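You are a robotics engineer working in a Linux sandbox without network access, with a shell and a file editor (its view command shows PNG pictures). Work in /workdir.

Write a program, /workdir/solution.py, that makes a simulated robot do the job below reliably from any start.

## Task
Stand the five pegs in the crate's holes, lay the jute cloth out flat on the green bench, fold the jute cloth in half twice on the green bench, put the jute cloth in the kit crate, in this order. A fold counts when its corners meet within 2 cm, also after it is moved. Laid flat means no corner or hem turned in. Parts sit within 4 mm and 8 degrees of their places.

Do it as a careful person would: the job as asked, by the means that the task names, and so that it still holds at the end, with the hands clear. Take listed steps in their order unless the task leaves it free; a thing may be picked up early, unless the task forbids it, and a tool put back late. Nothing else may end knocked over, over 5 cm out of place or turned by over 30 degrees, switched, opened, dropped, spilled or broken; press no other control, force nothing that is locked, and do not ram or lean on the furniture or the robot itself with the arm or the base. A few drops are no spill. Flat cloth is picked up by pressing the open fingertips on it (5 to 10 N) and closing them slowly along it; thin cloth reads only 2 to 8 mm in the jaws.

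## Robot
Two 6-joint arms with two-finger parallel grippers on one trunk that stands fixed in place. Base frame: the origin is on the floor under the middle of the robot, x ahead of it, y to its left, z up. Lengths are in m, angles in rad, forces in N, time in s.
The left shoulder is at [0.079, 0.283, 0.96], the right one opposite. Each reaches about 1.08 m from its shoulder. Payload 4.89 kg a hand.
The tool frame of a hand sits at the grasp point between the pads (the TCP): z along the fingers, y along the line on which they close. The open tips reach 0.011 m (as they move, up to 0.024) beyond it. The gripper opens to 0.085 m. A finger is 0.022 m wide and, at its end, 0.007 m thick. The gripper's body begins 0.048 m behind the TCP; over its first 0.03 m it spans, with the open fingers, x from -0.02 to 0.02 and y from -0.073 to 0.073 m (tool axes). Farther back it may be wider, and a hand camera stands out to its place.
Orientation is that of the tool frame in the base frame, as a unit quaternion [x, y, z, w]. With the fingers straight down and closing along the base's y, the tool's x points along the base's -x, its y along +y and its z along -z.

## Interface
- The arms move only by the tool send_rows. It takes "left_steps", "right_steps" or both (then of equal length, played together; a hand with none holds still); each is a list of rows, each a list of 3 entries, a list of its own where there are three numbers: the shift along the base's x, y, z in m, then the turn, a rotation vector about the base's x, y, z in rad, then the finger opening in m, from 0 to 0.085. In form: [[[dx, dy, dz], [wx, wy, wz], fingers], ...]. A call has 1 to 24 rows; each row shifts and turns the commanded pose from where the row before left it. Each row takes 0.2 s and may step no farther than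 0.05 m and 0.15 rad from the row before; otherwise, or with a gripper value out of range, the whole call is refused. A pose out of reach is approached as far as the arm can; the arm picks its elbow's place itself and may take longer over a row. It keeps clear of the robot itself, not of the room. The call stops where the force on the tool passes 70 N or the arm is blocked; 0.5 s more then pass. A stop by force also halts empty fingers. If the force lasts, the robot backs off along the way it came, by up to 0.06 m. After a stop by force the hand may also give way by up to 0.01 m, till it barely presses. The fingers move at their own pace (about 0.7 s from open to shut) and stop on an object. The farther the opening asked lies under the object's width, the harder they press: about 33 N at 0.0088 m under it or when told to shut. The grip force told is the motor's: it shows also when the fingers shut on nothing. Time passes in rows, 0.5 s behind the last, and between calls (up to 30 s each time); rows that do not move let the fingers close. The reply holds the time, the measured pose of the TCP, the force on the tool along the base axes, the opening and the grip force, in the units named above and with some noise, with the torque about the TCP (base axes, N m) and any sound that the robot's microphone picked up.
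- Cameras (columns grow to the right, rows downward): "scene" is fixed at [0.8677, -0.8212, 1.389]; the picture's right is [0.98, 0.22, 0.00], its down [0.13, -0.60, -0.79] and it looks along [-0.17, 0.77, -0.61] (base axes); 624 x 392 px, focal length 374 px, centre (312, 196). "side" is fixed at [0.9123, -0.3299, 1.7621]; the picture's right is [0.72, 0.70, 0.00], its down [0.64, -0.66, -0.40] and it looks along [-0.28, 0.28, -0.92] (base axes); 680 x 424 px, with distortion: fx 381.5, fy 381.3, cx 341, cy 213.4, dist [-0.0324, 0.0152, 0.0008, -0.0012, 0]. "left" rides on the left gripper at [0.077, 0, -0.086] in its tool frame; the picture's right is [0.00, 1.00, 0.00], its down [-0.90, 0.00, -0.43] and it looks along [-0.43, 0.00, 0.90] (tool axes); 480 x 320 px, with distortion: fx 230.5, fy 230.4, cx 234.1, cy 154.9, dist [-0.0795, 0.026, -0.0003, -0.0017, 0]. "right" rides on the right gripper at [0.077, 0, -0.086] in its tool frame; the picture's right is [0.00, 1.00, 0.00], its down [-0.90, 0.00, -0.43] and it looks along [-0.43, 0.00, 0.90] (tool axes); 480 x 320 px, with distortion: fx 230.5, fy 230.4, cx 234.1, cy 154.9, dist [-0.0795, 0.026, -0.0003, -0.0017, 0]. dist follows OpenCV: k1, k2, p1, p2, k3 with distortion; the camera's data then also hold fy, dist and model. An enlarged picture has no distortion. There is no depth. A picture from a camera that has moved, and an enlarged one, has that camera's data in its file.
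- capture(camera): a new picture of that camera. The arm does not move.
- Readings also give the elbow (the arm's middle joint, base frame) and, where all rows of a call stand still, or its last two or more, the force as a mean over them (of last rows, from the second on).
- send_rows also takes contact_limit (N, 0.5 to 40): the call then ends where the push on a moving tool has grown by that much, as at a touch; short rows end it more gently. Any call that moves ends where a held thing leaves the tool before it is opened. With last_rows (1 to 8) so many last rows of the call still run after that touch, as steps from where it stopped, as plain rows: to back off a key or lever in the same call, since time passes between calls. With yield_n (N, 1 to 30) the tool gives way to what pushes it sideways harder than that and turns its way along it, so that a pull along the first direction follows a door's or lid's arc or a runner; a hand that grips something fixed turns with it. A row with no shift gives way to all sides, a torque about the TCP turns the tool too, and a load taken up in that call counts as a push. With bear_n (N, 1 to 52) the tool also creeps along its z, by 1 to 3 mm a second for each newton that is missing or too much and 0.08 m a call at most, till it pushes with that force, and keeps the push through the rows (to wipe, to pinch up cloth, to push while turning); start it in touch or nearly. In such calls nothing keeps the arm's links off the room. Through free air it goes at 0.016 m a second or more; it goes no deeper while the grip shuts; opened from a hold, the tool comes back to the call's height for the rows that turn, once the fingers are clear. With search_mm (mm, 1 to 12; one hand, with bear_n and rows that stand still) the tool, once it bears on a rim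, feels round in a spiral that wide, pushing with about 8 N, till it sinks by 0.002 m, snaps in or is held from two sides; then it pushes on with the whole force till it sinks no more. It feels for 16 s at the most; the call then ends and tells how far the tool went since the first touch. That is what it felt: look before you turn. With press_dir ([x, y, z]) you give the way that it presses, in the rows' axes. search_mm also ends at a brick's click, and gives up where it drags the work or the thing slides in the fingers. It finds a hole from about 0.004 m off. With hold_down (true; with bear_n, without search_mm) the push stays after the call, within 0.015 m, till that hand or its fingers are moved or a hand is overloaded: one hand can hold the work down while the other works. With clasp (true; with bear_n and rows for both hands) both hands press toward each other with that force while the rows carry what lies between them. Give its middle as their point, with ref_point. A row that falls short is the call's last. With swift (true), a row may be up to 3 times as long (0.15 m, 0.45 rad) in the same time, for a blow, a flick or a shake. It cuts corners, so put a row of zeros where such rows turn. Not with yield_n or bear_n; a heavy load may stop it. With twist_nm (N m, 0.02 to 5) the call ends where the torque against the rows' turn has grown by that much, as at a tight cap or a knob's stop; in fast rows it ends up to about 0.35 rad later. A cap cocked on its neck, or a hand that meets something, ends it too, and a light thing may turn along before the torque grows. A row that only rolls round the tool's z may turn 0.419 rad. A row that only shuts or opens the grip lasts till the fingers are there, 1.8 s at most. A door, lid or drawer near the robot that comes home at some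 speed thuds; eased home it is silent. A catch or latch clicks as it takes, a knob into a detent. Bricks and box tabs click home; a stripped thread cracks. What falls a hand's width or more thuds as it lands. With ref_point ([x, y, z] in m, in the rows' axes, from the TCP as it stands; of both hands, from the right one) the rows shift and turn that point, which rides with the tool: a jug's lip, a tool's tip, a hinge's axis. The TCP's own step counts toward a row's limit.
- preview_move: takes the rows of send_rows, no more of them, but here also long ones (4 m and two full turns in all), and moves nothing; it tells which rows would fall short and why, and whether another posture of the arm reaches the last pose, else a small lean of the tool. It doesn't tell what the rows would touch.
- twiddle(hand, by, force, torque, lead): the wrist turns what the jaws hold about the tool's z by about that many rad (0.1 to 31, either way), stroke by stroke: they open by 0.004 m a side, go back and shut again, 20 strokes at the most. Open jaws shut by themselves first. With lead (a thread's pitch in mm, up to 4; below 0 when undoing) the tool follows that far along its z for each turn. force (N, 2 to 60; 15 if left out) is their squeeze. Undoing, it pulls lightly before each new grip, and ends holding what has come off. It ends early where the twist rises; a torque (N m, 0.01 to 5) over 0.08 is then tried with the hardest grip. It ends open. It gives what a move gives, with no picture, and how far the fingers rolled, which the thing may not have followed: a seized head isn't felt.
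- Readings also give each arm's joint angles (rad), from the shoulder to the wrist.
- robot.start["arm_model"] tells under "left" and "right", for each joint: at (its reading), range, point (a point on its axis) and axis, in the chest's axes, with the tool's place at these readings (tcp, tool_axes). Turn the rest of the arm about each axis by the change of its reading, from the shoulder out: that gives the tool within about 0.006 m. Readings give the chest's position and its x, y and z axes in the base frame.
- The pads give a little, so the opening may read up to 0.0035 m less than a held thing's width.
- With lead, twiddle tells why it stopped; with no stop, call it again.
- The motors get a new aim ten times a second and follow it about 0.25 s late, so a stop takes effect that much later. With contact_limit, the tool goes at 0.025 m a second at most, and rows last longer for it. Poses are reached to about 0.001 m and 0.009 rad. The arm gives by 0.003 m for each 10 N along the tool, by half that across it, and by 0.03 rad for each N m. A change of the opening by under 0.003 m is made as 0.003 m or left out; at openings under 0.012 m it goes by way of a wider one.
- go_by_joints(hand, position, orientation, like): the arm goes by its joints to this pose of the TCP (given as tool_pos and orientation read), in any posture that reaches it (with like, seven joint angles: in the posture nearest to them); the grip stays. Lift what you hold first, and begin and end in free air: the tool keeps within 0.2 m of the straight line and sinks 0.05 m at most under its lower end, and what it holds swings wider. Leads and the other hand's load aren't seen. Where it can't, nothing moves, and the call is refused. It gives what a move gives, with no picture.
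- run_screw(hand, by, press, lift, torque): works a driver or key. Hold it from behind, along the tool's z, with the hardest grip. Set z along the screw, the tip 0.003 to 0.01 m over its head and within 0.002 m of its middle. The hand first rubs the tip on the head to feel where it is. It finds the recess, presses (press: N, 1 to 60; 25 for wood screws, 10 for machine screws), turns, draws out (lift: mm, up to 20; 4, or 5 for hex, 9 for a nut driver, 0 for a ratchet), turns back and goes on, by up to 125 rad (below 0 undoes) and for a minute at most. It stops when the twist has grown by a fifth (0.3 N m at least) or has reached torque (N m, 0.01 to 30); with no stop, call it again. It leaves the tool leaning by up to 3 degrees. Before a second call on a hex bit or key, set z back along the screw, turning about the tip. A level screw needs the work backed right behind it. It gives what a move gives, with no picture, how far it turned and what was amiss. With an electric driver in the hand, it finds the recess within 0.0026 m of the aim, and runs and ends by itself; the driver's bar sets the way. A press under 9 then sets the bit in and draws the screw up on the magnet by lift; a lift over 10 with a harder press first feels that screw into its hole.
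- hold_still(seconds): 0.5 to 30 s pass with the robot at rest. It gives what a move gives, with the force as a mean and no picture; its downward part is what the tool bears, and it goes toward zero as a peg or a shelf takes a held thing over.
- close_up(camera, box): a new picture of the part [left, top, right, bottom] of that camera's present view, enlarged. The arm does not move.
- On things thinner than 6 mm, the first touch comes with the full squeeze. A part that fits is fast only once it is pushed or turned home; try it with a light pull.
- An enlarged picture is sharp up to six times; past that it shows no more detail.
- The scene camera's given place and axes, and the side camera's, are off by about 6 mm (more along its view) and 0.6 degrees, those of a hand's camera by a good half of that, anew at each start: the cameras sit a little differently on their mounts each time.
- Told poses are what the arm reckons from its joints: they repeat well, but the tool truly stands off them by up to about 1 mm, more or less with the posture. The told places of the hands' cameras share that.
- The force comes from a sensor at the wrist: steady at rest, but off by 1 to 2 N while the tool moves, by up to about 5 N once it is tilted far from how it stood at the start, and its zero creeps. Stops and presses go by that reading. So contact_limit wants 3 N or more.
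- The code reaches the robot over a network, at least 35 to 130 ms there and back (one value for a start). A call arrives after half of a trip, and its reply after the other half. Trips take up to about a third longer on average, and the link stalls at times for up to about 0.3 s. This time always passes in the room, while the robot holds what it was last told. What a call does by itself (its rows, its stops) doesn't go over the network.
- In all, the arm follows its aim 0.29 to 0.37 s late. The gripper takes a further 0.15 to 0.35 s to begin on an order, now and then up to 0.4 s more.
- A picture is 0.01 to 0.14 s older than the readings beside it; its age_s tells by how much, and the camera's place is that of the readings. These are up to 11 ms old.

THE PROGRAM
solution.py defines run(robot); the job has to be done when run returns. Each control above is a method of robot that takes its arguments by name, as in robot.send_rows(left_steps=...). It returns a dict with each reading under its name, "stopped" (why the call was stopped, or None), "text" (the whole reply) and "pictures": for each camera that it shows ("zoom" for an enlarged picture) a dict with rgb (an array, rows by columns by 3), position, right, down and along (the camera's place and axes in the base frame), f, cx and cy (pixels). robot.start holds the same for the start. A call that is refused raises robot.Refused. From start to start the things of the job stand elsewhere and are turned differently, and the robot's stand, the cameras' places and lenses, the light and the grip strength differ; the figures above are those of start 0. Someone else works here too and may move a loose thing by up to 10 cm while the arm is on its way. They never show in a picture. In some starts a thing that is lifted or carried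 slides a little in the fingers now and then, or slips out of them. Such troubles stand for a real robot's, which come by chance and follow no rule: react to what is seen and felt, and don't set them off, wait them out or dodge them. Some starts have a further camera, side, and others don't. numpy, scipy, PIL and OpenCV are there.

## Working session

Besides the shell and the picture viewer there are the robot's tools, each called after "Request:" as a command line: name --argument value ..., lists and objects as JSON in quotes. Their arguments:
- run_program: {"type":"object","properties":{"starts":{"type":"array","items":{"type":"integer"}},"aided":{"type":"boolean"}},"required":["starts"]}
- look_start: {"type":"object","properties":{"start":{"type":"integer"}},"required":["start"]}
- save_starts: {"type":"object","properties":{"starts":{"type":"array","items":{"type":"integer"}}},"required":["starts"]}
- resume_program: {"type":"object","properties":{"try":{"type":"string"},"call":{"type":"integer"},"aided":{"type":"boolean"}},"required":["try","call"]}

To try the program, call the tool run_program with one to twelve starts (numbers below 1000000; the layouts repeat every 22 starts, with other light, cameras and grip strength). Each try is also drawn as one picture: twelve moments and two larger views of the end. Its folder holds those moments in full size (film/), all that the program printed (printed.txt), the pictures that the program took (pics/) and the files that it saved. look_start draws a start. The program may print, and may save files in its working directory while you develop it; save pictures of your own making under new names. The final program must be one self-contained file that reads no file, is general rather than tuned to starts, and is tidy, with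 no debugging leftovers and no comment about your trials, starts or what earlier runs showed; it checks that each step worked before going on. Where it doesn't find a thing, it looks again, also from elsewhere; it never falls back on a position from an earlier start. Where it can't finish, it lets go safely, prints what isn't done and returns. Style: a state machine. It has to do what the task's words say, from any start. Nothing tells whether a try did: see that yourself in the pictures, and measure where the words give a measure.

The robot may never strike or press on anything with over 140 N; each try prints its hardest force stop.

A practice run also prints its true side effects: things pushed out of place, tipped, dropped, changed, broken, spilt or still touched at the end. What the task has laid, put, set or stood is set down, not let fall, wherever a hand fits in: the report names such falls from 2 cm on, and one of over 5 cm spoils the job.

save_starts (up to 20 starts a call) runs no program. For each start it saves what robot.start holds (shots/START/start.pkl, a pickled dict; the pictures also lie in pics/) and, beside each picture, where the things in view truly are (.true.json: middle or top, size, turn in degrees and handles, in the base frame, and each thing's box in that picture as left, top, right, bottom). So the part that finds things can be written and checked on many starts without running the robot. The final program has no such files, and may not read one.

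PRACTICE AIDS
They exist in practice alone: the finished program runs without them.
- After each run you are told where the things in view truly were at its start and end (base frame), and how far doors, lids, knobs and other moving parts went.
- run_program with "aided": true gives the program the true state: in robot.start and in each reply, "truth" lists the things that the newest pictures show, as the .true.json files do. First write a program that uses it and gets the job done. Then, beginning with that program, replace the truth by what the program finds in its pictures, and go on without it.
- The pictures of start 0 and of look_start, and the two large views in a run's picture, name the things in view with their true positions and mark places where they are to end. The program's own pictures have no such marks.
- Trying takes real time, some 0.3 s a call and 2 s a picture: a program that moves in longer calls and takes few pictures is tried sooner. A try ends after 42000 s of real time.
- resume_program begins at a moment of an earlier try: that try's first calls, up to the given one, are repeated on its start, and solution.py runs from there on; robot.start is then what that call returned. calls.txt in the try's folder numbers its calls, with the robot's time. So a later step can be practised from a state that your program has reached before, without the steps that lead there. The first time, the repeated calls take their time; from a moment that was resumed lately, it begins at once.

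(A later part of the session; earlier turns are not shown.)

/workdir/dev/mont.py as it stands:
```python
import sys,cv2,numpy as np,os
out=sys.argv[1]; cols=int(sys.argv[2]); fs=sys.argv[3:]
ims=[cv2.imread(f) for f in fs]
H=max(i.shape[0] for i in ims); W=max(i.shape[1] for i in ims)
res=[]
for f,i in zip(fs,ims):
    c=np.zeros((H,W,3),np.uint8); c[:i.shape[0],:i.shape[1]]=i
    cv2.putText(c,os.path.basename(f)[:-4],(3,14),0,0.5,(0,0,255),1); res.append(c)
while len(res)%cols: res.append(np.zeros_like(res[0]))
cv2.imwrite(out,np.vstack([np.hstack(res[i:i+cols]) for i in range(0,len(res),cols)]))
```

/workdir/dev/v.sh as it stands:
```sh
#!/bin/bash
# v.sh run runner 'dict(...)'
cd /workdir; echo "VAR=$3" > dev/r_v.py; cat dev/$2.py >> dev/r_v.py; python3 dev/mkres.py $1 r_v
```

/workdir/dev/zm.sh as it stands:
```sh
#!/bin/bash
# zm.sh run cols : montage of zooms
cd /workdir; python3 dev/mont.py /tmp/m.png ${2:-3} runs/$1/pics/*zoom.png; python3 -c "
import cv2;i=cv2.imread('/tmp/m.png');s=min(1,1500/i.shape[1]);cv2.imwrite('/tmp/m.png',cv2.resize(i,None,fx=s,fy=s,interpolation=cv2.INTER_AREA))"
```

Request:
resume_program --try "040_start78" --call 210 --aided true

```text
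start 78: the program ran to its end; ended at 367 s after 21 calls; force stops 0; side effects: none; picture: runs/055_start78/film.png
truly, at the start (base frame, m): ground peg middle [0.817, 0.242, 0.798], turned -97.0 degrees; ground peg middle [0.859, 0.285, 0.798], turned -97.0 degrees; ground peg middle [0.889, 0.233, 0.798], turned -97.0 degrees; ground peg middle [0.931, 0.276, 0.798], turned -97.0 degrees; ground peg middle [0.96, 0.224, 0.798], turned -97.0 degrees; jute cloth middle [0.861, -0.03, 0.743], its own corners [[0.694, 0.107, 0.741], [0.747, -0.233, 0.742], [0.763, -0.129, 0.742], [0.847, 0.04, 0.743]], 55% lying open; green bench top [0.86, -0.01, 0.74], turned -90.0 degrees; kit crate top [0.839, -0.37, 0.745], turned -90.0 degrees; kit crate middle [0.82, -0.37, 0.76], turned -90.0 degrees; peg block middle [0.894, 0.259, 0.757], turned -97.0 degrees
truly, at the end (base frame, m): ground peg middle [0.678, -0.466, 0.798], turned 97.0 degrees; ground peg middle [0.678, -0.371, 0.798], turned 93.0 degrees; ground peg middle [0.677, -0.418, 0.798], turned 96.0 degrees; ground peg middle [0.678, -0.275, 0.798], turned 93.0 degrees; ground peg middle [0.677, -0.322, 0.798], turned 97.0 degrees; jute cloth middle [0.657, -0.091, 0.746], its own corners [[0.565, -0.183, 0.743], [0.566, -0.19, 0.734], [0.563, -0.191, 0.734], [0.564, -0.18, 0.736]], 27% lying open; green bench top [0.86, -0.01, 0.74], turned -90.0 degrees; kit crate top [0.839, -0.371, 0.745], turned -90.0 degrees; kit crate middle [0.82, -0.371, 0.76], turned -90.0 degrees
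```

```bash
cd /workdir && python3 dev/lg.py 055_start78 mark odd | cut -c1-230; dev/zm.sh 055_start78 4
```

```text
 350.9 n  6 mark gaps [60.   2.4]  tips [731.5  97.5 801.  586.3 134.  798.8] f [-0.2 -0.8 -1.9 -1.1 -2.7 -1.3]
            C [[566, 142, 809], [566, -188, 733], [563, -189, 733], [564, 138, 808]] open 0.47
 353.0 n  8 mark gaps [0.  2.4]  tips [730.2 119.8 780.6 586.4 134.  799. ] f [-0.2 -0.8 -1.7 -1.4 -2.9 -1.3]
            C [[566, 142, 809], [566, -188, 733], [563, -189, 733], [564, 138, 808]] open 0.49
 356.2 n 11 mark gaps [0.  2.4]  tips [729.3 -13.1 872.4 585.5  -8.2 887.6] f [-0.1 -1.  -1.3 -1.3 -1.8 -1.1]
            C [[564, -8, 898], [566, -189, 733], [564, -190, 733], [561, -9, 891]] open 0.32
 361.1 n 15 mark gaps [0.  2.4]  tips [ 730.1 -166.8  761.1  588.6 -175.3  755.3] f [ 0.  -0.5  0.5 -0.8 -2.2 -1.2]
            C [[569, -187, 764], [566, -190, 734], [563, -191, 735], [566, -177, 764]] open 0.26
 362.5 n 17 mark gaps [30.   2.4]  tips [ 729.9 -166.9  761.5  588.7 -175.2  755.3] f [-0.4 -1.2  0.7 -0.8 -2.2 -1.4]
            C [[569, -186, 764], [566, -190, 734], [563, -191, 735], [566, -177, 764]] open 0.26
 364.0 n 19 mark gaps [30.   2.4]  tips [ 729.8 -211.3  762.1  588.7 -175.3  755.4] f [-0.3 -0.9  0.3 -0.3 -2.2 -1.2]
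            C [[569, -187, 764], [566, -190, 734], [563, -191, 735], [566, -177, 764]] open 0.26
 366.6 n 21 mark gaps [30.  14.4]  tips [ 699.7 -160.7  881.   538.9 -175.6  875.2] f [ 1.1 -0.5 -0.9 -0.5 -1.8 -1.8]
            C [[565, -183, 743], [566, -190, 734], [563, -191, 734], [564, -180, 736]] open 0.27
```

View /tmp/m.png

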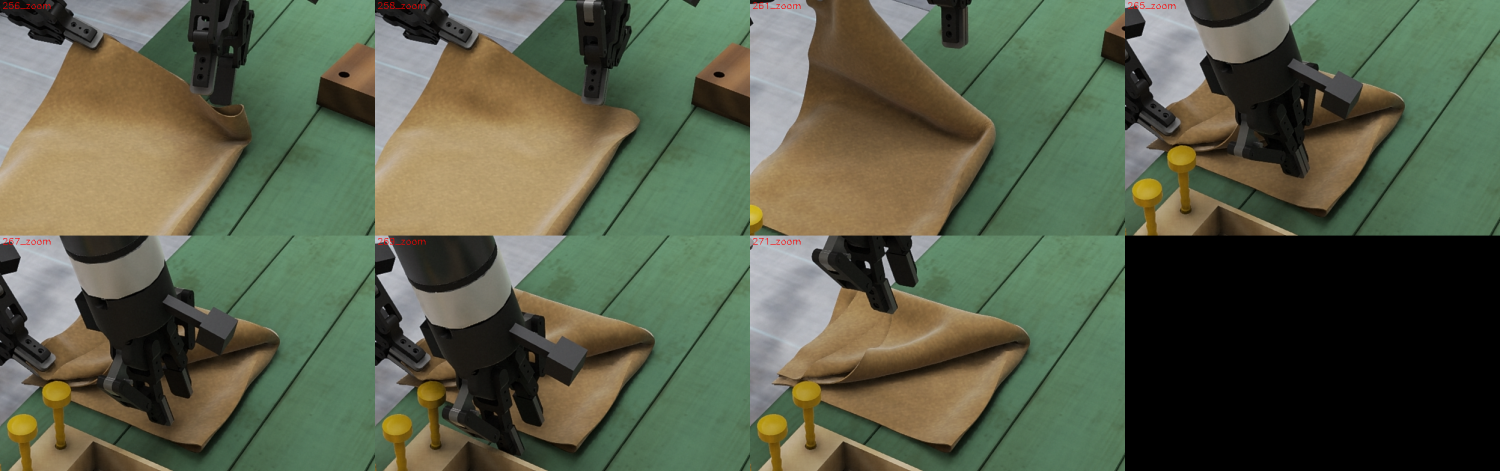

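```bash
cd /workdir && dev/v.sh 040_start78 r_tent2 'dict(lean=0.2,xg=0.05,depth=0.026,p=0.5,p2=0.45,pe=-0.15,tent=(0.03,-0.05,0.11,0.3,1.6),back=(0.003,-0.025,0.06,0.18,1.35),up=(0,-0.022,0.018),end=0.03,h0=0.008,hs=0.85,og=0.03,off=[(0,-0.04,0)])'
```

```text
(no output)
```

Request:
resume_program --try "040_start78" --call 210 --aided true

```text
start 78: the program ran to its end; ended at 367 s after 21 calls; force stops 0; side effects: none; picture: runs/056_start78/film.png
truly, at the start (base frame, m): ground peg middle [0.817, 0.242, 0.798], turned -97.0 degrees; ground peg middle [0.859, 0.285, 0.798], turned -97.0 degrees; ground peg middle [0.889, 0.233, 0.798], turned -97.0 degrees; ground peg middle [0.931, 0.276, 0.798], turned -97.0 degrees; ground peg middle [0.96, 0.224, 0.798], turned -97.0 degrees; jute cloth middle [0.861, -0.03, 0.743], its own corners [[0.694, 0.107, 0.741], [0.747, -0.233, 0.742], [0.763, -0.129, 0.742], [0.847, 0.04, 0.743]], 55% lying open; green bench top [0.86, -0.01, 0.74], turned -90.0 degrees; kit crate top [0.839, -0.37, 0.745], turned -90.0 degrees; kit crate middle [0.82, -0.37, 0.76], turned -90.0 degrees; peg block middle [0.894, 0.259, 0.757], turned -97.0 degrees
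truly, at the end (base frame, m): ground peg middle [0.678, -0.466, 0.798], turned 97.0 degrees; ground peg middle [0.678, -0.371, 0.798], turned 93.0 degrees; ground peg middle [0.677, -0.418, 0.798], turned 96.0 degrees; ground peg middle [0.678, -0.275, 0.798], turned 93.0 degrees; ground peg middle [0.677, -0.322, 0.798], turned 97.0 degrees; jute cloth middle [0.667, -0.111, 0.745], its own corners [[0.558, -0.188, 0.738], [0.565, -0.186, 0.732], [0.562, -0.187, 0.732], [0.56, -0.181, 0.732]], 26% lying open; green bench top [0.86, -0.01, 0.74], turned -90.0 degrees; kit crate top [0.839, -0.371, 0.745], turned -90.0 degrees; kit crate middle [0.82, -0.371, 0.76], turned -90.0 degrees
```

```bash
cd /workdir && python3 dev/lg.py 056_start78 mark odd | cut -c1-230; dev/zm.sh 056_start78 4
```

```text
 350.9 n  6 mark gaps [60.   2.4]  tips [731.3  86.8 777.2 586.4 133.2 798.6] f [ 0.  -0.7 -1.2 -0.7 -2.2 -1.5]
            C [[566, 141, 808], [566, -187, 733], [563, -188, 733], [564, 137, 807]] open 0.47
 353.0 n  8 mark gaps [2.7 2.4]  tips [730.4 114.7 762.4 586.5 133.3 798.8] f [ 0.  -1.2 -1.3 -1.  -2.5 -1.6]
            C [[566, 141, 808], [566, -188, 733], [563, -188, 733], [564, 137, 807]] open 0.47
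 356.2 n 11 mark gaps [2.7 2.4]  tips [730.4 -15.6 872.7 585.6  -8.1 887.4] f [ 0.  -0.8 -1.1 -1.1 -1.6 -1.2]
            C [[564, -8, 898], [566, -187, 732], [563, -187, 732], [562, -9, 892]] open 0.3
 361.3 n 15 mark gaps [2.7 2.4]  tips [ 730.4 -167.4  761.6  588.1 -174.4  755.4] f [-0.5 -0.8  0.7  0.1 -2.1 -1.1]
            C [[569, -186, 764], [566, -187, 731], [563, -187, 731], [565, -176, 764]] open 0.25
 362.7 n 17 mark gaps [30.   2.4]  tips [ 730.  -167.3  761.8  588.  -174.3  755.5] f [-0.3 -0.4  0.5 -0.5 -1.8 -1.1]
            C [[569, -186, 764], [565, -186, 732], [562, -187, 733], [565, -176, 764]] open 0.25
 364.2 n 19 mark gaps [30.   2.4]  tips [ 729.9 -207.   761.8  588.  -174.4  755.5] f [ 0.1 -0.7  0.6 -0.4 -1.6 -1.5]
            C [[569, -186, 764], [565, -186, 732], [562, -187, 733], [565, -176, 764]] open 0.25
 366.8 n 21 mark gaps [30.  14.4]  tips [ 699.8 -157.5  881.7  538.2 -174.6  874.7] f [ 0.3 -0.8  0.1 -0.6 -1.8 -1. ]
            C [[558, -188, 738], [565, -186, 732], [562, -187, 732], [560, -181, 732]] open 0.26
```

View /tmp/m.png

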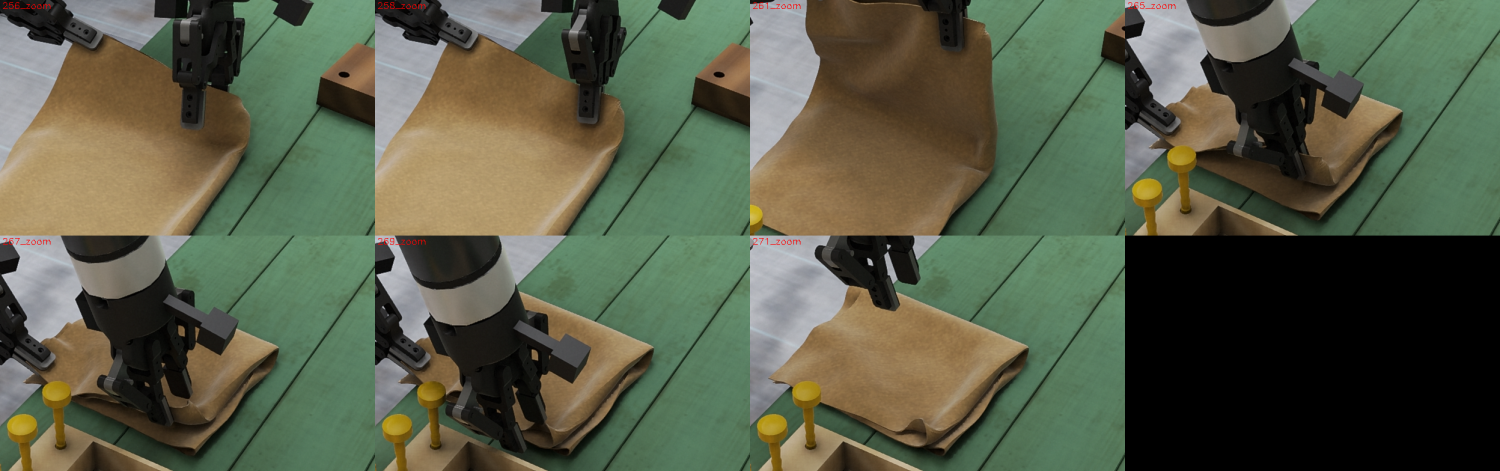

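```bash
cd /workdir && ls && wc -l src/* && cat build.sh && cat dev/r_tent2.py && cat dev/v.sh && cat dev/wrap.py
```

```text
build.sh
dev
pics
runs
shots
solution.py
src
src_bak_026
src_bak_034
src_bak_040
src_bak_turn
start0
   75 src/a_head.py
   75 src/b_view.py
  215 src/c_see.py
  166 src/d_arms.py
  300 src/e_pegs.py
  266 src/f_cloth.py
   95 src/g_run.py
 1192 total
#!/bin/bash
cd /workdir
if [ -z "$1" ]; then cat src/[a-z]_*.py > solution.py; else cat src/[a-z]_*.py dev/wrap.py dev/$1.py > solution.py; fi
python3 -c "import ast;ast.parse(open('solution.py').read())" && wc -l solution.py
def run(robot):
    V=VAR; job,spy=restored(robot); job.folds=1; A=job.arms; A.loaded={'right'}; top=job.top
    hem={'left':np.array([.5679,.1691,top]),'right':np.array([.5658,-.1879,top])}; far={'left':np.array([.7808,.162,top]),'right':np.array([.7798,-.197,top])}
    s=A.tips('right')
    def z(y=0.1): zoom(job,spy,(job.front+0.12,y,job.top+0.04),0.17); mark(job,spy)
    def roll(x,y,z,r,p): return by_tips(at(s+(x,y,0),top+z),edgewise(1,p)*Rotation.from_rotvec(Z*np.pi*r))
    def rot(p): return lean(lean(upright(-np.pi),X,V['lean']),-Y,p)
    spot=far['left']+(-V['xg'],-V['depth'],0.006)
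    def jaw(shift,gap,p=V['p']): return by_tips(spot+shift+gap/2*np.array([0,-np.cos(p),np.sin(p)]),rot(p),gap)
    A.follow({'left':[Pose(spot+(0,0.08,0.2),upright(-1.5)),jaw((0,0.06,0.12),0.06)]})
    A.follow({'right':[roll(0.003,-0.003,0.04,0.08,1.25),roll(*V['tent']),Pose()]},0.025)
    A.follow({'left':[jaw((0,0.035,0.01),0.06),jaw((0,0.02,0),0.06),jaw((0,0,0),0.06),Pose()]},(0.03,0.015,0.015,0.015))
    A.follow({'right':[roll(*V['back']),Pose()],'left':[jaw(V['up'],0.06,V['p2']),Pose()]},0.02); z()
    gaps=(0.06,0.048,0.036,0.024,0.013,0,0)
    A.follow({'left':[jaw(V['up'],was,V['p2'])._replace(gap=gap) for was,gap in zip(gaps,gaps[1:])]}); z()
    f0=spot; e={'right':np.array([s[0]+0.007+hem['right'][0]-hem['left'][0],hem['right'][1]+HEM_INSET+0.001,0]),'left':far['right']+(-V['xg'],V['end'],0)}
    for k,(part,h,r,p) in enumerate(FOLD_ARC[1:]):
        A.follow({'right':[by_tips(at(s+part*(e['right']-s),top+h),edgewise(1,p)*Rotation.from_rotvec(Z*np.pi*r))],
                  'left':[A.reaching('left',at(f0+part*(e['left']-f0),top+V['h0']+V['hs']*h),rot(V['p2']+(V['pe']-V['p2'])*part))]},0.03)
        if k in(1,4): z(0.0 if k==1 else -0.1)
    A.follow({'left':[Pose(gap=V['og'])]}); z(-0.1); p=A.pos('left')
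    A.follow({'left':[Pose(p+sh) for sh in V['off']]},0.012); z(-0.1)
    near=A.pos('right')
    A.follow({'right':[Pose(gap=0.015),Pose(near+(-0.04,0,0.012)),Pose(near+(-0.05,0,0.12))],'left':[Pose(),Pose(A.pos('left')+(0,0.01,0.04)),Pose(A.pos('left')+(-0.03,0.05,0.12))]},(0.02,0.02,0.045))
    z(-0.1)
#!/bin/bash
# v.sh run runner 'dict(...)'
cd /workdir; echo "VAR=$3" > dev/r_v.py; cat dev/$2.py >> dev/r_v.py; python3 dev/mkres.py $1 r_v


# ======== dev wrapper
import json as _json
def log(**k):
    with open('log.jsonl','a') as f: f.write(_json.dumps(k,default=lambda o:np.round(o,4).tolist())+'\n')
class Spy:
    def __init__(s,r): s.r=r; s.start=r.start; s.Refused=r.Refused; s.truth=r.start.get('truth',[]); s.clock=r.start['clock']; s.n=0
    def __getattr__(s,name):
        def call(**k):
            rep=getattr(s.r,name)(**k); s.n+=1; s.truth=rep.get('truth',s.truth); s.clock=rep.get('clock',s.clock)
            if name=='send_rows':
                odd=[l for l in rep["text"].split("\n") if not l.startswith(("clock","left_","right_","chest","left joints","right joints","stops so far"))]
                odd=[o for o in odd if 'changed by as much' not in o]
                if 'bear_n' in k: log(tag='bear',t=s.clock,n=s.n,gaps=[rep[h+'_finger_gap'] for h in HANDS],f=[rep[h+'_ft_force'] for h in HANDS],p=[rep[h+'_tool_pos'] for h in HANDS])

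                if odd: log(t=s.clock,n=s.n,odd=odd)
            return rep
        return call
    def things(s,name): return [t for t in s.truth if t['name']==name]
def spied(robot):
    spy=Spy(robot); job=Job(spy); A=job.arms
    def truth():
        c=spy.things('jute cloth'); k=[t for t in spy.things('kit crate') if 'centre' in t]
        return dict(C=c[0]['own_corners'] if c else None,Q=c[0]['corners'] if c else None,open=c[0]['lies_open'] if c else None,crate=[*k[0]['centre'],k[0]['yaw']] if k else None,
                    pegs=[[*t['centre'],t['tilt']] for t in spy.things('ground peg')])
    def hook(name,extra=None):
        f=getattr(job,name)
        def g(*a,**k):
            try: r=f(*a,**k)
            except Setback as e:
                log(tag=name,t=spy.clock,n=spy.n,setback=str(e),gaps=[A.gap(h) for h in HANDS],**truth()); raise
            log(tag=name,t=spy.clock,n=spy.n,gaps=[A.gap(h) for h in HANDS],**truth(),**(extra(r,*a) if extra else {})); return r
        g.__name__=name; setattr(job,name,g)
    hook('survey',lambda r:dict(top=job.top,front=job.front,holes=job.crate.holes,cams={h:np.r_[c[0],c[1]] for h,c in A.cameras.items()}))
    hook('read_crate',lambda r:dict(holes=job.crate.holes,free=job.free))
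    hook('take_peg',lambda r,h,p,g,w:dict(peg=p))
    hook('measure_fallen',lambda r,h:dict(peg=r))
    hook('see_peg',lambda r,v,l=None:dict(peg=A.to_base('right',job.peg),level=l))
    hook('see_cloth',lambda r,*a:dict(near=r,far=far_corners(job.cloth),lane=round(job.lane(),3),area=len(job.cloth)))
    hook('judge_cloth',lambda r:dict(sizes=np.hstack(measure_cloth(job.cloth)),next=r.__name__))
    for n in ('choose_peg','draw_peg','pass_peg','set_peg','find_fallen','pick_fallen','lay_peg','recover_peg','recover_cloth','take_overhang','spread','fold_once','fold_twice','smooth_corner','pinch_crease','stow','check_crate','draw_onto_bench'): hook(n)
    return job,spy
def zoom(job,spy,p,half=0.13,cam='scene'):
    spy.__dict__.setdefault('sv',{})
    if cam not in spy.sv: spy.sv[cam]=View(spy.capture(camera=cam)['pictures'][cam])
    v=spy.sv[cam]; c=v.pixels(np.array(p)); r=half*v.focus[0]/distance(p,v.pos)
    spy.close_up(camera=cam,box=np.clip([c[0]-r,c[1]-r*0.7,c[0]+r,c[1]+r*0.7],0,v.rgb.shape[1::-1]*2).astype(int).tolist())
def mark(job,spy,name=''):
    c=spy.things('jute cloth')
    if c: log(tag='mark',t=spy.clock,n=spy.n,name=name,gaps=[job.arms.gap(h) for h in HANDS],C=c[0]['own_corners'],open=c[0]['lies_open'],f=[job.arms.reply[h+'_ft_force'] for h in HANDS],tips=[job.arms.tips(h) for h in HANDS])
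```

```bash
cd /workdir && cat src/a_head.py src/b_view.py
```

```text
"""Stands five pegs in the crate's holes, spreads the jute cloth, folds it twice and lays it in the crate.

The left hand draws each peg by its head and passes it to the right hand, which sets it.  Whenever the
cloth has to be lifted it is first slid a little over the bench's front edge, so that the jaws can take
it by its faces without curling a corner.  Every place comes from the pictures of the two hand cameras;
the bench is taken to stand square to the robot.
"""
import re
from collections import Counter, namedtuple
from contextlib import suppress
from itertools import combinations

import cv2
import numpy as np
from scipy import ndimage, optimize
from scipy.spatial.transform import Rotation

STEPS = ("stand the pegs in the crate", "lay the cloth flat", "fold it once", "fold it twice", "put it in the crate")
HANDS = ("left", "right")
SIDE = {"left": 1, "right": -1}
X, Y, Z = np.eye(3)

# Sizes of the robot and of the things, in metres.
FULL_GAP = 0.085
ARM_LENGTH, WRIST_OFFSET, WRIST_LINK, HAND_LENGTH = 0.805, 0.133, 0.1, 0.242
PEG_COUNT = 5
PEG_SPAN = 0.101  # from the middle of the head to the tip
HEAD_WIDTH, SHAFT_WIDTH = 0.024, 0.009
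HOLE_PITCH, HOLE_DEPTH, RAIL_HEIGHT = 0.048, 0.035, 0.040
HEAD_HEIGHT = RAIL_HEIGHT - HOLE_DEPTH + PEG_SPAN  # over the bench, in the block as in the crate
CRATE_LENGTH, CRATE_WIDTH, RAIL_WIDTH, CRATE_WALL = 0.33, 0.24, 0.044, 0.006
CLOTH_LENGTH, CLOTH_WIDTH = 0.436, 0.355
CLOTH_SHAPES = ((CLOTH_LENGTH, CLOTH_WIDTH), (CLOTH_LENGTH / 2, CLOTH_WIDTH), (CLOTH_LENGTH / 2, CLOTH_WIDTH / 2))
BLOCK_RIM = 0.022  # from a peg to the block's side

# How things are held: lengths in metres, angles in radians.
HEAD_PITCH = 0.3  # between the left hand and a peg that it draws
SHAFT_PITCH = 0.9  # between the right hand and a peg that it sets
SHAFT_GRIP = 0.045  # from the head to the right hand's grip
EDGE_PITCH = 1.15  # of a hand that takes cloth at the bench's edge
OVERHANG = 0.024
HEM_INSET = 0.012  # from the cloth's side to the middle of a finger
PRESS_ROWS = 12  # still rows in which the fingertips settle on the cloth
PINCH_GAPS = (0.039, 0.033, 0.026, 0.02, 0.014, 0)
# The second fold: the part of the way gone, and the near hand's height, part of its half roll, and pitch.
FOLD_ARC = ((0.02, 0.035, 0.1, 1.25), (0.25, 0.102, 0.33, 1.5), (0.5, 0.148, 0.52, 1.57), (0.75, 0.12, 0.7, 1.55),
            (0.93, 0.06, 0.9, 1.4), (1, 0.016, 1, 1.2))

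MOST_SETBACKS, MOST_VISITS = 8, 16  # in the whole job, and to one state


class Setback(Exception):
    """A step did not work out; the job looks again and goes on from what it finds."""


def unit(v):
    return np.asarray(v, float) / np.linalg.norm(v)


def at(point, z):
    return np.array([point[0], point[1], z], float)


def heading(v):
    return float(np.arctan2(v[1], v[0]))


def distance(a, b):
    return np.linalg.norm(np.subtract(a, b), axis=-1)


def nearest(points, goal, within):
    """The point nearest to goal, or None if none is that near."""
    return min((p for p in points if distance(p, goal) < within), key=lambda p: distance(p, goal), default=None)


# ---------------------------------------------------------------- cameras

class View:
    """A picture with its camera.

    mount is the camera's shift and turn from its told place, in its own axes.  Colours are given
    relative to green, the bench's colour in this camera, which takes out the light and the colour cast.
    """

    def __init__(self, picture, mount=np.zeros(6), green=1.0):
        told = np.array([picture["right"], picture["down"], picture["along"]], float)
        self.rgb = (np.asarray(picture["rgb"]) / green).astype(np.float32)
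        self.pos = np.asarray(picture["position"], float) + mount[:3] @ told
        self.axes = Rotation.from_rotvec(mount[3:]).as_matrix().T @ told
        self.focus = np.array([picture["f"], picture.get("fy", picture["f"])], float)
        self.centre = np.array([picture["cx"], picture["cy"]], float) - 0.5
        self.dist = picture.get("dist", np.zeros(5))

    def pixels(self, points):
        local = (points - self.pos) @ self.axes.T
        x, y = np.moveaxis(local[..., :2] / np.maximum(local[..., 2:], 1e-3), -1, 0)
        k1, k2, p1, p2, k3 = self.dist
        r2 = np.minimum(x * x + y * y, 3.0)
        radial = 1 + r2 * (k1 + r2 * (k2 + r2 * k3))
        bent = np.stack([x * radial + 2 * p1 * x * y + p2 * (r2 + 2 * x * x),
                         y * radial + 2 * p2 * x * y + p1 * (r2 + 2 * y * y)], -1)
        return np.clip(bent, -9, 9) * self.focus + self.centre

    def colours(self, points):
        """The colours at a two-dimensional array of points; black where they are out of the picture."""
        return cv2.remap(self.rgb, self.pixels(points).astype(np.float32), None, cv2.INTER_LINEAR)

    def ray(self, point):
        return self.pos, unit(point - self.pos)

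    def hide_fingers(self, pos, rot):
        """Blacks out the corners of the picture in which the fully open fingers stand."""
        tips = pos + rot.apply([(0.012, side * (FULL_GAP / 2 - 0.006), 0.012) for side in (-1, 1)])
        (left, row), (right, _) = self.pixels(tips).astype(int)
        self.rgb[row:, :left] = self.rgb[row:, right:] = 0


def mount_error(picture, pos, rot):
    """How a hand's camera sits off its told place, from the outline of the fully open pads."""
    stretches = (((-0.011, 0, -0.012), (-0.011, 0, 0.006), (-1, 0, 0)),
                 ((-0.006, 0, 0.0112), (0.006, 0, 0.0112), (0, 0, 1)),
                 ((0.0103, 0.001, 0.0093), (0.0103, 0.006, 0.0093), (0.4, 0, 0.3)))
    inner, outer = (pos + rot.apply([(point + Y * FULL_GAP / 2 + side * np.array(out)) * (1, finger, 1)
                                     for first, last, out in stretches for finger in (-1, 1)
                                     for point in np.linspace(first, last, 10)]) for side in (-0.001, 0.001))

    def contrast(view, shifts):
        moved = -shifts[:, None] @ view.axes
        step = np.abs(view.colours(inner + moved) - view.colours(outer + moved)).sum(-1)
        return np.sqrt(step).sum(-1)

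    def mount(values):
        return np.r_[values[:3], 0, 0, 20 * values[3]]

    shifts = np.mgrid[-9:10, -9:10, -14:15].reshape(3, -1).T * 0.001
    rough = np.r_[shifts[np.argmax(contrast(View(picture), shifts))], 0]
    fit = optimize.minimize(lambda values: -contrast(View(picture, mount(values)), np.zeros((1, 3)))[0], rough,
                            method="Nelder-Mead",
                            options={"initial_simplex": rough + 0.0005 * np.eye(5, 4), "xatol": 2e-5, "fatol": 0.1})
    return mount(fit.x)


def bench_green(pictures):
    pixels = np.concatenate([np.reshape(p["rgb"], (-1, 3)) for p in pictures]).astype(float)
    green = pixels[pixels[:, 1] > 1.12 * np.maximum(pixels[:, 0], pixels[:, 2]) + 3]
    if len(green) < len(pixels) / 50:
        raise Setback("the green bench is not in sight")
    return np.median(green, axis=0)
```

```bash
cd /workdir && cat src/f_cloth.py
```

```text
    # ---- cloth

    def wooden_things(self):
        return self.crate, block_under(self.drawn)

    def lane(self):
        """The y of the middle of the cloth's place between crate and block."""
        crate, block = self.wooden_things()
        least, most = crate.left + CLOTH_WIDTH / 2 + 0.05, block.right - CLOTH_WIDTH / 2 - 0.025
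        return np.clip(-0.01, least, most) if least < most else (least + most) / 2

    def see_cloth(self, height=0.27):
        """Looks at the cloth with a hand over each of its sides, or over its middle once it is small."""
        arms = self.arms
        middle = np.array([self.front + 0.25, self.lane(), self.top + 0.002 + 0.002 * max(self.folds, 0)])
        sides = {"right": -CLOTH_WIDTH / 4} if self.folds == 2 else {"left": 0.17, "right": -0.17}
        arms.move(**self.resting() | {hand: arms.reaching(hand, middle + (-0.17, y, height), lean(upright(0), X, -0.15),
                                                          FULL_GAP) for hand, y in sides.items()})
        self.cloth = find_cloth([arms.look(hand) for hand in sides], level_grid(middle, 0.33, 0.42), self.wooden_things())
        return near_hem(self.cloth)

    def judge_cloth(self):
        """Measures the cloth and goes on with what its shape calls for."""
        self.see_cloth()
        lengths, widths, missing = measure_cloth(self.cloth)
        overhanging = self.cloth[:, 0].min() < self.front + 0.002
        for folds, (length, width) in enumerate(CLOTH_SHAPES[:self.folds + 1]):
            slack = 0.03 if folds else 0.015
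            if np.allclose(widths, width, atol=slack) and lengths.max() < length + slack:
                if overhanging and lengths.min() > length - 0.09:
                    self.folds = folds
                    return self.draw_onto_bench
                if lengths.min() > length - slack and missing < slack * 0.7:
                    self.folds, self.done = folds, 2 + folds
                    return (self.fold_once, self.fold_twice, self.stow)[folds]
        self.folds, self.done = -1, 1
        return self.spread

    def slide(self, strokes, rots, gap=0.0):
        """Presses the fingertips on the cloth and takes it along; strokes holds each hand's start and end."""
        arms = self.arms
        poses = {hand: by_tips(at(strokes[hand][0], self.top + 0.009), rots[hand], gap) for hand in strokes}
        arms.follow({hand: [shifted(pose, 0.05 * Z), pose] for hand, pose in poses.items()}, (0.045, 0.02))
        arms.follow({hand: [Pose()] * PRESS_ROWS + [Pose(arms.pos(hand) + at(end - start, 0)), Pose()]
                     for hand, (start, end) in strokes.items()}, 0.015, bear_n=6)
        arms.follow({hand: [Pose(arms.pos(hand) + 0.05 * Z)] for hand in strokes}, 0.02)

    def draw_onto_bench(self):
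        arms, far = self.arms, far_corners(self.cloth)
        shift = X * max(self.front + 0.015 + CLOTH_SHAPES[self.folds][0] - min(end[0] for end in far.values()), 0.01)
        if self.folds == 2:
            spot = at((self.front + 0.12, self.cloth[:, 1].mean() - 0.02), self.top)
            self.slide({"right": (spot, spot + shift)}, {"right": upright(0)}, FULL_GAP)
            return self.judge_cloth
        spots = {hand: at(far[hand] - (0.04, SIDE[hand] * 0.03, 0), self.top) for hand in HANDS}
        while not all(arms.reaches(hand, by_tips(spots[hand] + shift + 0.04 * Z, edgewise(SIDE[hand], pitch)))
                      for hand, pitch in (("left", 0.75), ("right", 0.5))):
            spots = {hand: spot - 0.01 * X for hand, spot in spots.items()}
        rots = {hand: arms.reaching(hand, spots[hand] + shift + 0.04 * Z, edgewise(SIDE[hand], 0.3)).rot for hand in HANDS}
        self.slide({hand: (spot, spot + shift) for hand, spot in spots.items()}, rots)
        return self.judge_cloth

    def overhang_hem(self):
        """Slides the near hem over the bench's edge, square and in the lane; returns its corners."""
        hem = near_hem(self.cloth)
        for _ in range(3):
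            width = distance(*hem.values())
            if abs(width - CLOTH_WIDTH) > 0.035:
                raise Setback("the cloth's near hem does not lie free")
            across = unit(hem["left"] - hem["right"])
            inward = np.cross(across, Z) * (OVERHANG + 0.016)
            self.slide({hand: (hem[hand] + inward - SIDE[hand] * 0.023 * across,
                               at((self.front + 0.016, self.lane() + SIDE[hand] * (width / 2 - 0.023)), self.top))
                        for hand in HANDS},
                       {hand: lean(edgewise(SIDE[hand]), SIDE[hand] * Y, 0.1) for hand in HANDS})
            hem = self.see_cloth(0.2)
            if all(0.012 < self.front - end[0] < OVERHANG + 0.009 for end in hem.values()):
                return hem
        raise Setback("the cloth does not slide over the bench's edge")

    def take_overhang(self, ys, sides=SIDE):
        """Brings a finger up under the overhanging cloth and closes the other one down on it."""
        def jaw(hand, x, z, gap):
            rot = edgewise(sides[hand], EDGE_PITCH)
            lower_tip = np.array([self.front + x, ys[hand], self.top + z])
            return by_tips(lower_tip + gap / 2 * np.array([np.cos(EDGE_PITCH), 0, np.sin(EDGE_PITCH)]), rot, gap)

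        way = ((-0.045, 0.03), (-0.045, -0.035), (-0.01, -0.034), (-0.003, -0.02), (-0.003, -0.003))
        self.arms.follow({hand: [jaw(hand, x, z, 0.06) for x, z in way] for hand in ys},
                         (0.045, 0.025, 0.015, 0.012, 0.012))
        gaps = (0.06, 0.048, 0.036, 0.024, 0.013, 0, 0)
        self.arms.follow({hand: [jaw(hand, *way[-1], was)._replace(gap=gap) for was, gap in zip(gaps, gaps[1:])]
                          for hand in ys})
        for hand in ys:
            self.arms.confirm_grip(hand, 0.0007, 0.012)

    def take_hem(self):
        """Takes the near hem by its corners and hangs the cloth with its lower end over the front edge."""
        hem = self.overhang_hem()
        ys = {hand: hem[hand][1] - SIDE[hand] * HEM_INSET for hand in HANDS}
        self.take_overhang(ys)
        self.carry(ys, [(0, 0.05, EDGE_PITCH - 0.1)], 0.025)
        self.carry(ys, [(0.1, 0.28, 0.45), (0.11, 0.45, 0.05), (-0.05, 0.45, 0), (-0.05, 0.37, 0), (0.05, 0.33, 0)])
        return hem, ys

    def carry(self, ys, way, step=0.045):
        """Moves the held hem; way lists its distance from the front edge, its height and the least pitch."""
        self.arms.follow({hand: [self.arms.reaching(hand, (self.front + x, ys[hand], self.top + z),
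                                                    edgewise(SIDE[hand], pitch)) for x, z, pitch in way]
                          for hand in HANDS}, step)

    def spread(self):
        """Drags the hanging cloth over the front edge and lays it down toward the back of the bench."""
        arms = self.arms
        _, ys = self.take_hem()
        end = CLOTH_LENGTH - 0.014
        while not all(arms.reaches(hand, by_tips(np.array([self.front + end + 0.015, ys[hand], self.top + 0.04]),
                                                 edgewise(SIDE[hand], 0.6))) for hand in HANDS):
            end -= 0.005
        self.carry(ys, [(end - 0.08, 0.08, 0.3), (end, 0.028, 0.5)], (0.045, 0.025))
        arms.follow({hand: [Pose(gap=0.03)] for hand in HANDS})
        self.carry(ys, [(end + 0.03, 0.06, 0.5), (end - 0.1, 0.2, 0.3)], (0.02, 0.045))
        self.folds = 0
        return self.judge_cloth

    def fold_once(self):
        """Lays the lower half of the hanging cloth on the bench and brings the held hem back onto the free one."""
        arms = self.arms
        hem, ys = self.take_hem()
        self.carry(ys, [(0.3, 0.22, 0.3), (0.27, 0.15, 0.2), (0.13, 0.1, 0.25), (0.13, 0.1, 0.25)],
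                   (0.035, 0.03, 0.03, 0.03))
        free = {}
        for hand in HANDS:
            points = level_grid(np.array([self.front + 0.02, hem[hand][1], self.top + 0.002]), 0.08, 0.06)
            free[hand] = corner(find_cloth([arms.look(hand)], points, self.wooden_things()), -X, SIDE[hand] * Y)
        self.lay_hem(hem, free)
        self.folds = 1
        return self.judge_cloth

    def lay_hem(self, taken, places):
        """Lays the held corners, which were taken where taken says, on those places and lets go."""
        arms, paths = self.arms, {}
        across = unit(places["left"] - places["right"])
        inward = np.cross(across, Z)
        for hand in HANDS:
            spot = places[hand] + inward * (self.front + 0.006 - taken[hand][0]) - SIDE[hand] * HEM_INSET * across
            rot = upright(heading(inward) + SIDE[hand] * np.pi / 2)
            paths[hand] = [by_tips(at(spot + inward * x, self.top + z), lean(rot, inward, pitch))
                           for x, z, pitch in ((0.02, 0.04, 0.6), (0, 0.018, 0.8))]
        arms.follow(paths, (0.03, 0.02))
        arms.follow({hand: [Pose(gap=0.015), Pose(arms.pos(hand) + (-0.035, 0, 0.01)),
                            Pose(arms.pos(hand) + (-0.05, 0, 0.14))] for hand in HANDS}, (0.02, 0.02, 0.045))

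    def lay_again(self):
        """Hangs the once folded cloth from its four corners and lays it down afresh."""
        self.see_cloth()
        hem, ys = self.take_hem()
        self.carry(ys, [(0.26, 0.26, 0.2), (0.25, 0.2, 0.2), (0.13, 0.1, 0.25)], (0.035, 0.02, 0.03))
        self.lay_hem(hem, {hand: hem[hand] + 0.045 * X for hand in HANDS})
        return self.judge_cloth

    @staticmethod
    def pinch_pose(spot):
        return by_tips(spot + (0, 0.004 - PINCH_GAPS[0] / 2, 0.008), lean(upright(0), -Y, 0.05), PINCH_GAPS[0])

    def pinch_crease(self, hand, spot):
        """Pinches up both layers at the cloth's left side, the inner finger staying put."""
        arms, down = self.arms, self.pinch_pose(spot)
        arms.follow({hand: [shifted(down, 0.06 * Z), shifted(down, 0.03 * Z), down]}, (0.045, 0.03, 0.02))
        closing = [Pose(arms.pos(hand) - Y * (PINCH_GAPS[0] - was) / 2, gap=gap)
                   for was, gap in zip(PINCH_GAPS, PINCH_GAPS[1:])]
        arms.follow({hand: [Pose()] * PRESS_ROWS + closing + [Pose()] * 2}, bear_n=9)
        arms.confirm_grip(hand, 0.0007, 0.02)

    def fold_twice(self):
        """Lays the left half on the right one; the hand that holds its two near corners rolls over with them."""
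        arms = self.arms
        hem = self.overhang_hem()
        far = far_corners(self.cloth)
        crease = far["left"] - 0.014 * X
        roller, pincher = HANDS if arms.reaches("right", shifted(self.pinch_pose(crease), 0.08 * Z)) else HANDS[::-1]
        arms.move(**{pincher: arms.reaching(pincher, far[pincher] + 0.15 * Z, upright(0), PINCH_GAPS[0])})
        self.take_overhang({roller: hem["left"][1] - HEM_INSET}, {roller: 1})
        self.pinch_crease(pincher, crease)
        start = {hand: arms.tips(hand) for hand in HANDS}
        end = {roller: np.array([start[roller][0] + 0.007 + hem["right"][0] - hem["left"][0],
                                 hem["right"][1] + HEM_INSET + 0.001, 0]),
               pincher: far["right"] + (-0.008, 0.033, 0)}
        paths = {hand: [] for hand in HANDS}
        for part, height, roll, pitch in FOLD_ARC:
            spot = {hand: start[hand] + part * (end[hand] - start[hand]) for hand in HANDS}
            rot = edgewise(1, pitch) * Rotation.from_rotvec(Z * np.pi * roll)
            paths[roller].append(by_tips(at(spot[roller], self.top + height), rot))
            paths[pincher].append(arms.reaching(pincher, at(spot[pincher], self.top + 0.017 + 0.87 * height), upright(0)))
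        home = {roller: by_tips(at(start[roller] + 0.035 * X, self.top + 0.018), edgewise(1, 0.8)),
                pincher: Pose(arms.pos(pincher) + 0.005 * Z, arms.rot(pincher))}
        self.way_back = {hand: [*paths[hand][:0:-1], shifted(home[hand], 0.025 * Z), home[hand]] for hand in HANDS}
        arms.follow(paths, 0.03)
        self.way_back = {}
        near, far = arms.pos(roller), arms.tips(pincher)
        arms.follow({roller: [Pose(gap=0.015), Pose(near + (-0.04, 0, 0.012)), Pose(near + (-0.05, 0, 0.12))],
                     pincher: [Pose(gap=0.045), *(arms.reaching(pincher, far + shift, upright(0), 0.045)
                                                  for shift in ((0, -0.02, 0.04), (0, 0, 0.15)))]}, (0.02, 0.02, 0.045))
        arms.move(left=Pose(arms.pos("left") + 0.3 * Y, pitched(X, 0.5)))
        self.folds = 2
        return self.smooth_corner

    def smooth_corner(self):
        """Strokes the corner that was pinched down flat on the one beneath it."""
        arms = self.arms
        self.see_cloth()
        spot = at(far_corners(self.cloth)["right"] - 0.012 * X, self.top)
        way = ((0.035, 0.08), (0.035, 0.025), (0.018, 0.018), (0.008, 0.008))
        arms.follow({"right": [arms.reaching("right", spot + (0, y, z), upright(0), 0) for y, z in way]},
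                    (0.045, 0.03, 0.01, 0.006))
        arms.follow({"right": [Pose()] * PRESS_ROWS}, bear_n=12)
        arms.follow({"right": [Pose(arms.pos("right") + 0.06 * Z)]}, 0.01)
        return self.judge_cloth

    def stow(self):
        """Takes the folded cloth where its four corners meet, hangs it, and lays it down across the crate."""
        arms = self.arms
        for _ in range(3):
            near = corner(self.cloth, -X, -Y)
            spot = near + (0.05, 0.06, 0)
            self.slide({"right": (spot, at((self.front + 0.025, spot[1]), self.top))}, {"right": upright(0)}, FULL_GAP)
            self.see_cloth(0.2)
            near = corner(self.cloth, -X, -Y)
            if self.front - near[0] > 0.014:
                break
        else:
            raise Setback("the cloth does not slide over the bench's edge")
        self.empty_crate = self.read_crate()
        arms.move(right=Pose(near + (-0.03, 0, 0.2), edgewise(1, 0.6)))
        self.take_overhang({"right": near[1] + 0.018}, {"right": 1})
        crate, grip = self.crate, at(arms.tips("right"), self.top)
        size, held = np.array([CLOTH_LENGTH, CLOTH_WIDTH, 0]) / 2, at(grip - near, 0)
        turn = Rotation.from_euler("z", heading(crate.along))
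        length, out = np.linalg.norm(size - held), unit(size - held)
        end, lay = crate.floor + turn.apply(held - size / 2 + 0.011 * X), turn.apply(out)

        def poses(origin, way, stations, turn=Rotation.identity()):
            return [arms.reaching("right", origin + way * along + Z * up, turn * edgewise(1, pitch))
                    for along, up, pitch in stations]

        lift = poses(grip, out, ((0, 0.04, 1.06), (0.1, 0.18, 0.52), (0.17, length + 0.03, 0.25),
                                 (0.2, length + 0.07, 0.25)))
        lower = poses(end, lay, ((length + 0.012, length + 0.06, 0.25), (length + 0.012, length + 0.015, 0.25),
                                 (length - 0.03, length - 0.025, 0.25), (0.09, 0.11, 0.25), (0.02, 0.045, 0),
                                 (0.005, 0.018, 0)), turn)
        arms.follow({"right": lift + lower[:1]}, (0.02, 0.035, 0.035, 0.035, 0.03))
        arms.follow({"right": lower[1:]}, (0.02, 0.02, 0.03, 0.02, 0.02))
        arms.follow({"right": [Pose(gap=0.035), Pose(arms.pos("right") + 0.05 * Z), Pose(arms.pos("right") + 0.18 * Z)]},
                    (0.02, 0.02, 0.045))
        return self.check_crate

    def check_crate(self):
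        """The job is done when the cloth lies within the crate's walls and the pegs still stand."""
        view, crate = self.read_crate(), self.crate
        inside = newly_covered(self.empty_crate, view, level_grid(crate.floor, 0.135, 0.11))
        around = level_grid(crate.middle, 0.2, 0.16)
        outside = morph(is_brown(view.colours(around)) & ~crate.covers(around, 0.012), cv2.MORPH_OPEN, 4)
        if inside < 0.6 * np.prod(CLOTH_SHAPES[2]) or outside.sum() > 500:
            raise Setback("the cloth does not lie in the crate")
        self.done = 0 if self.free else len(STEPS)
        return None
```

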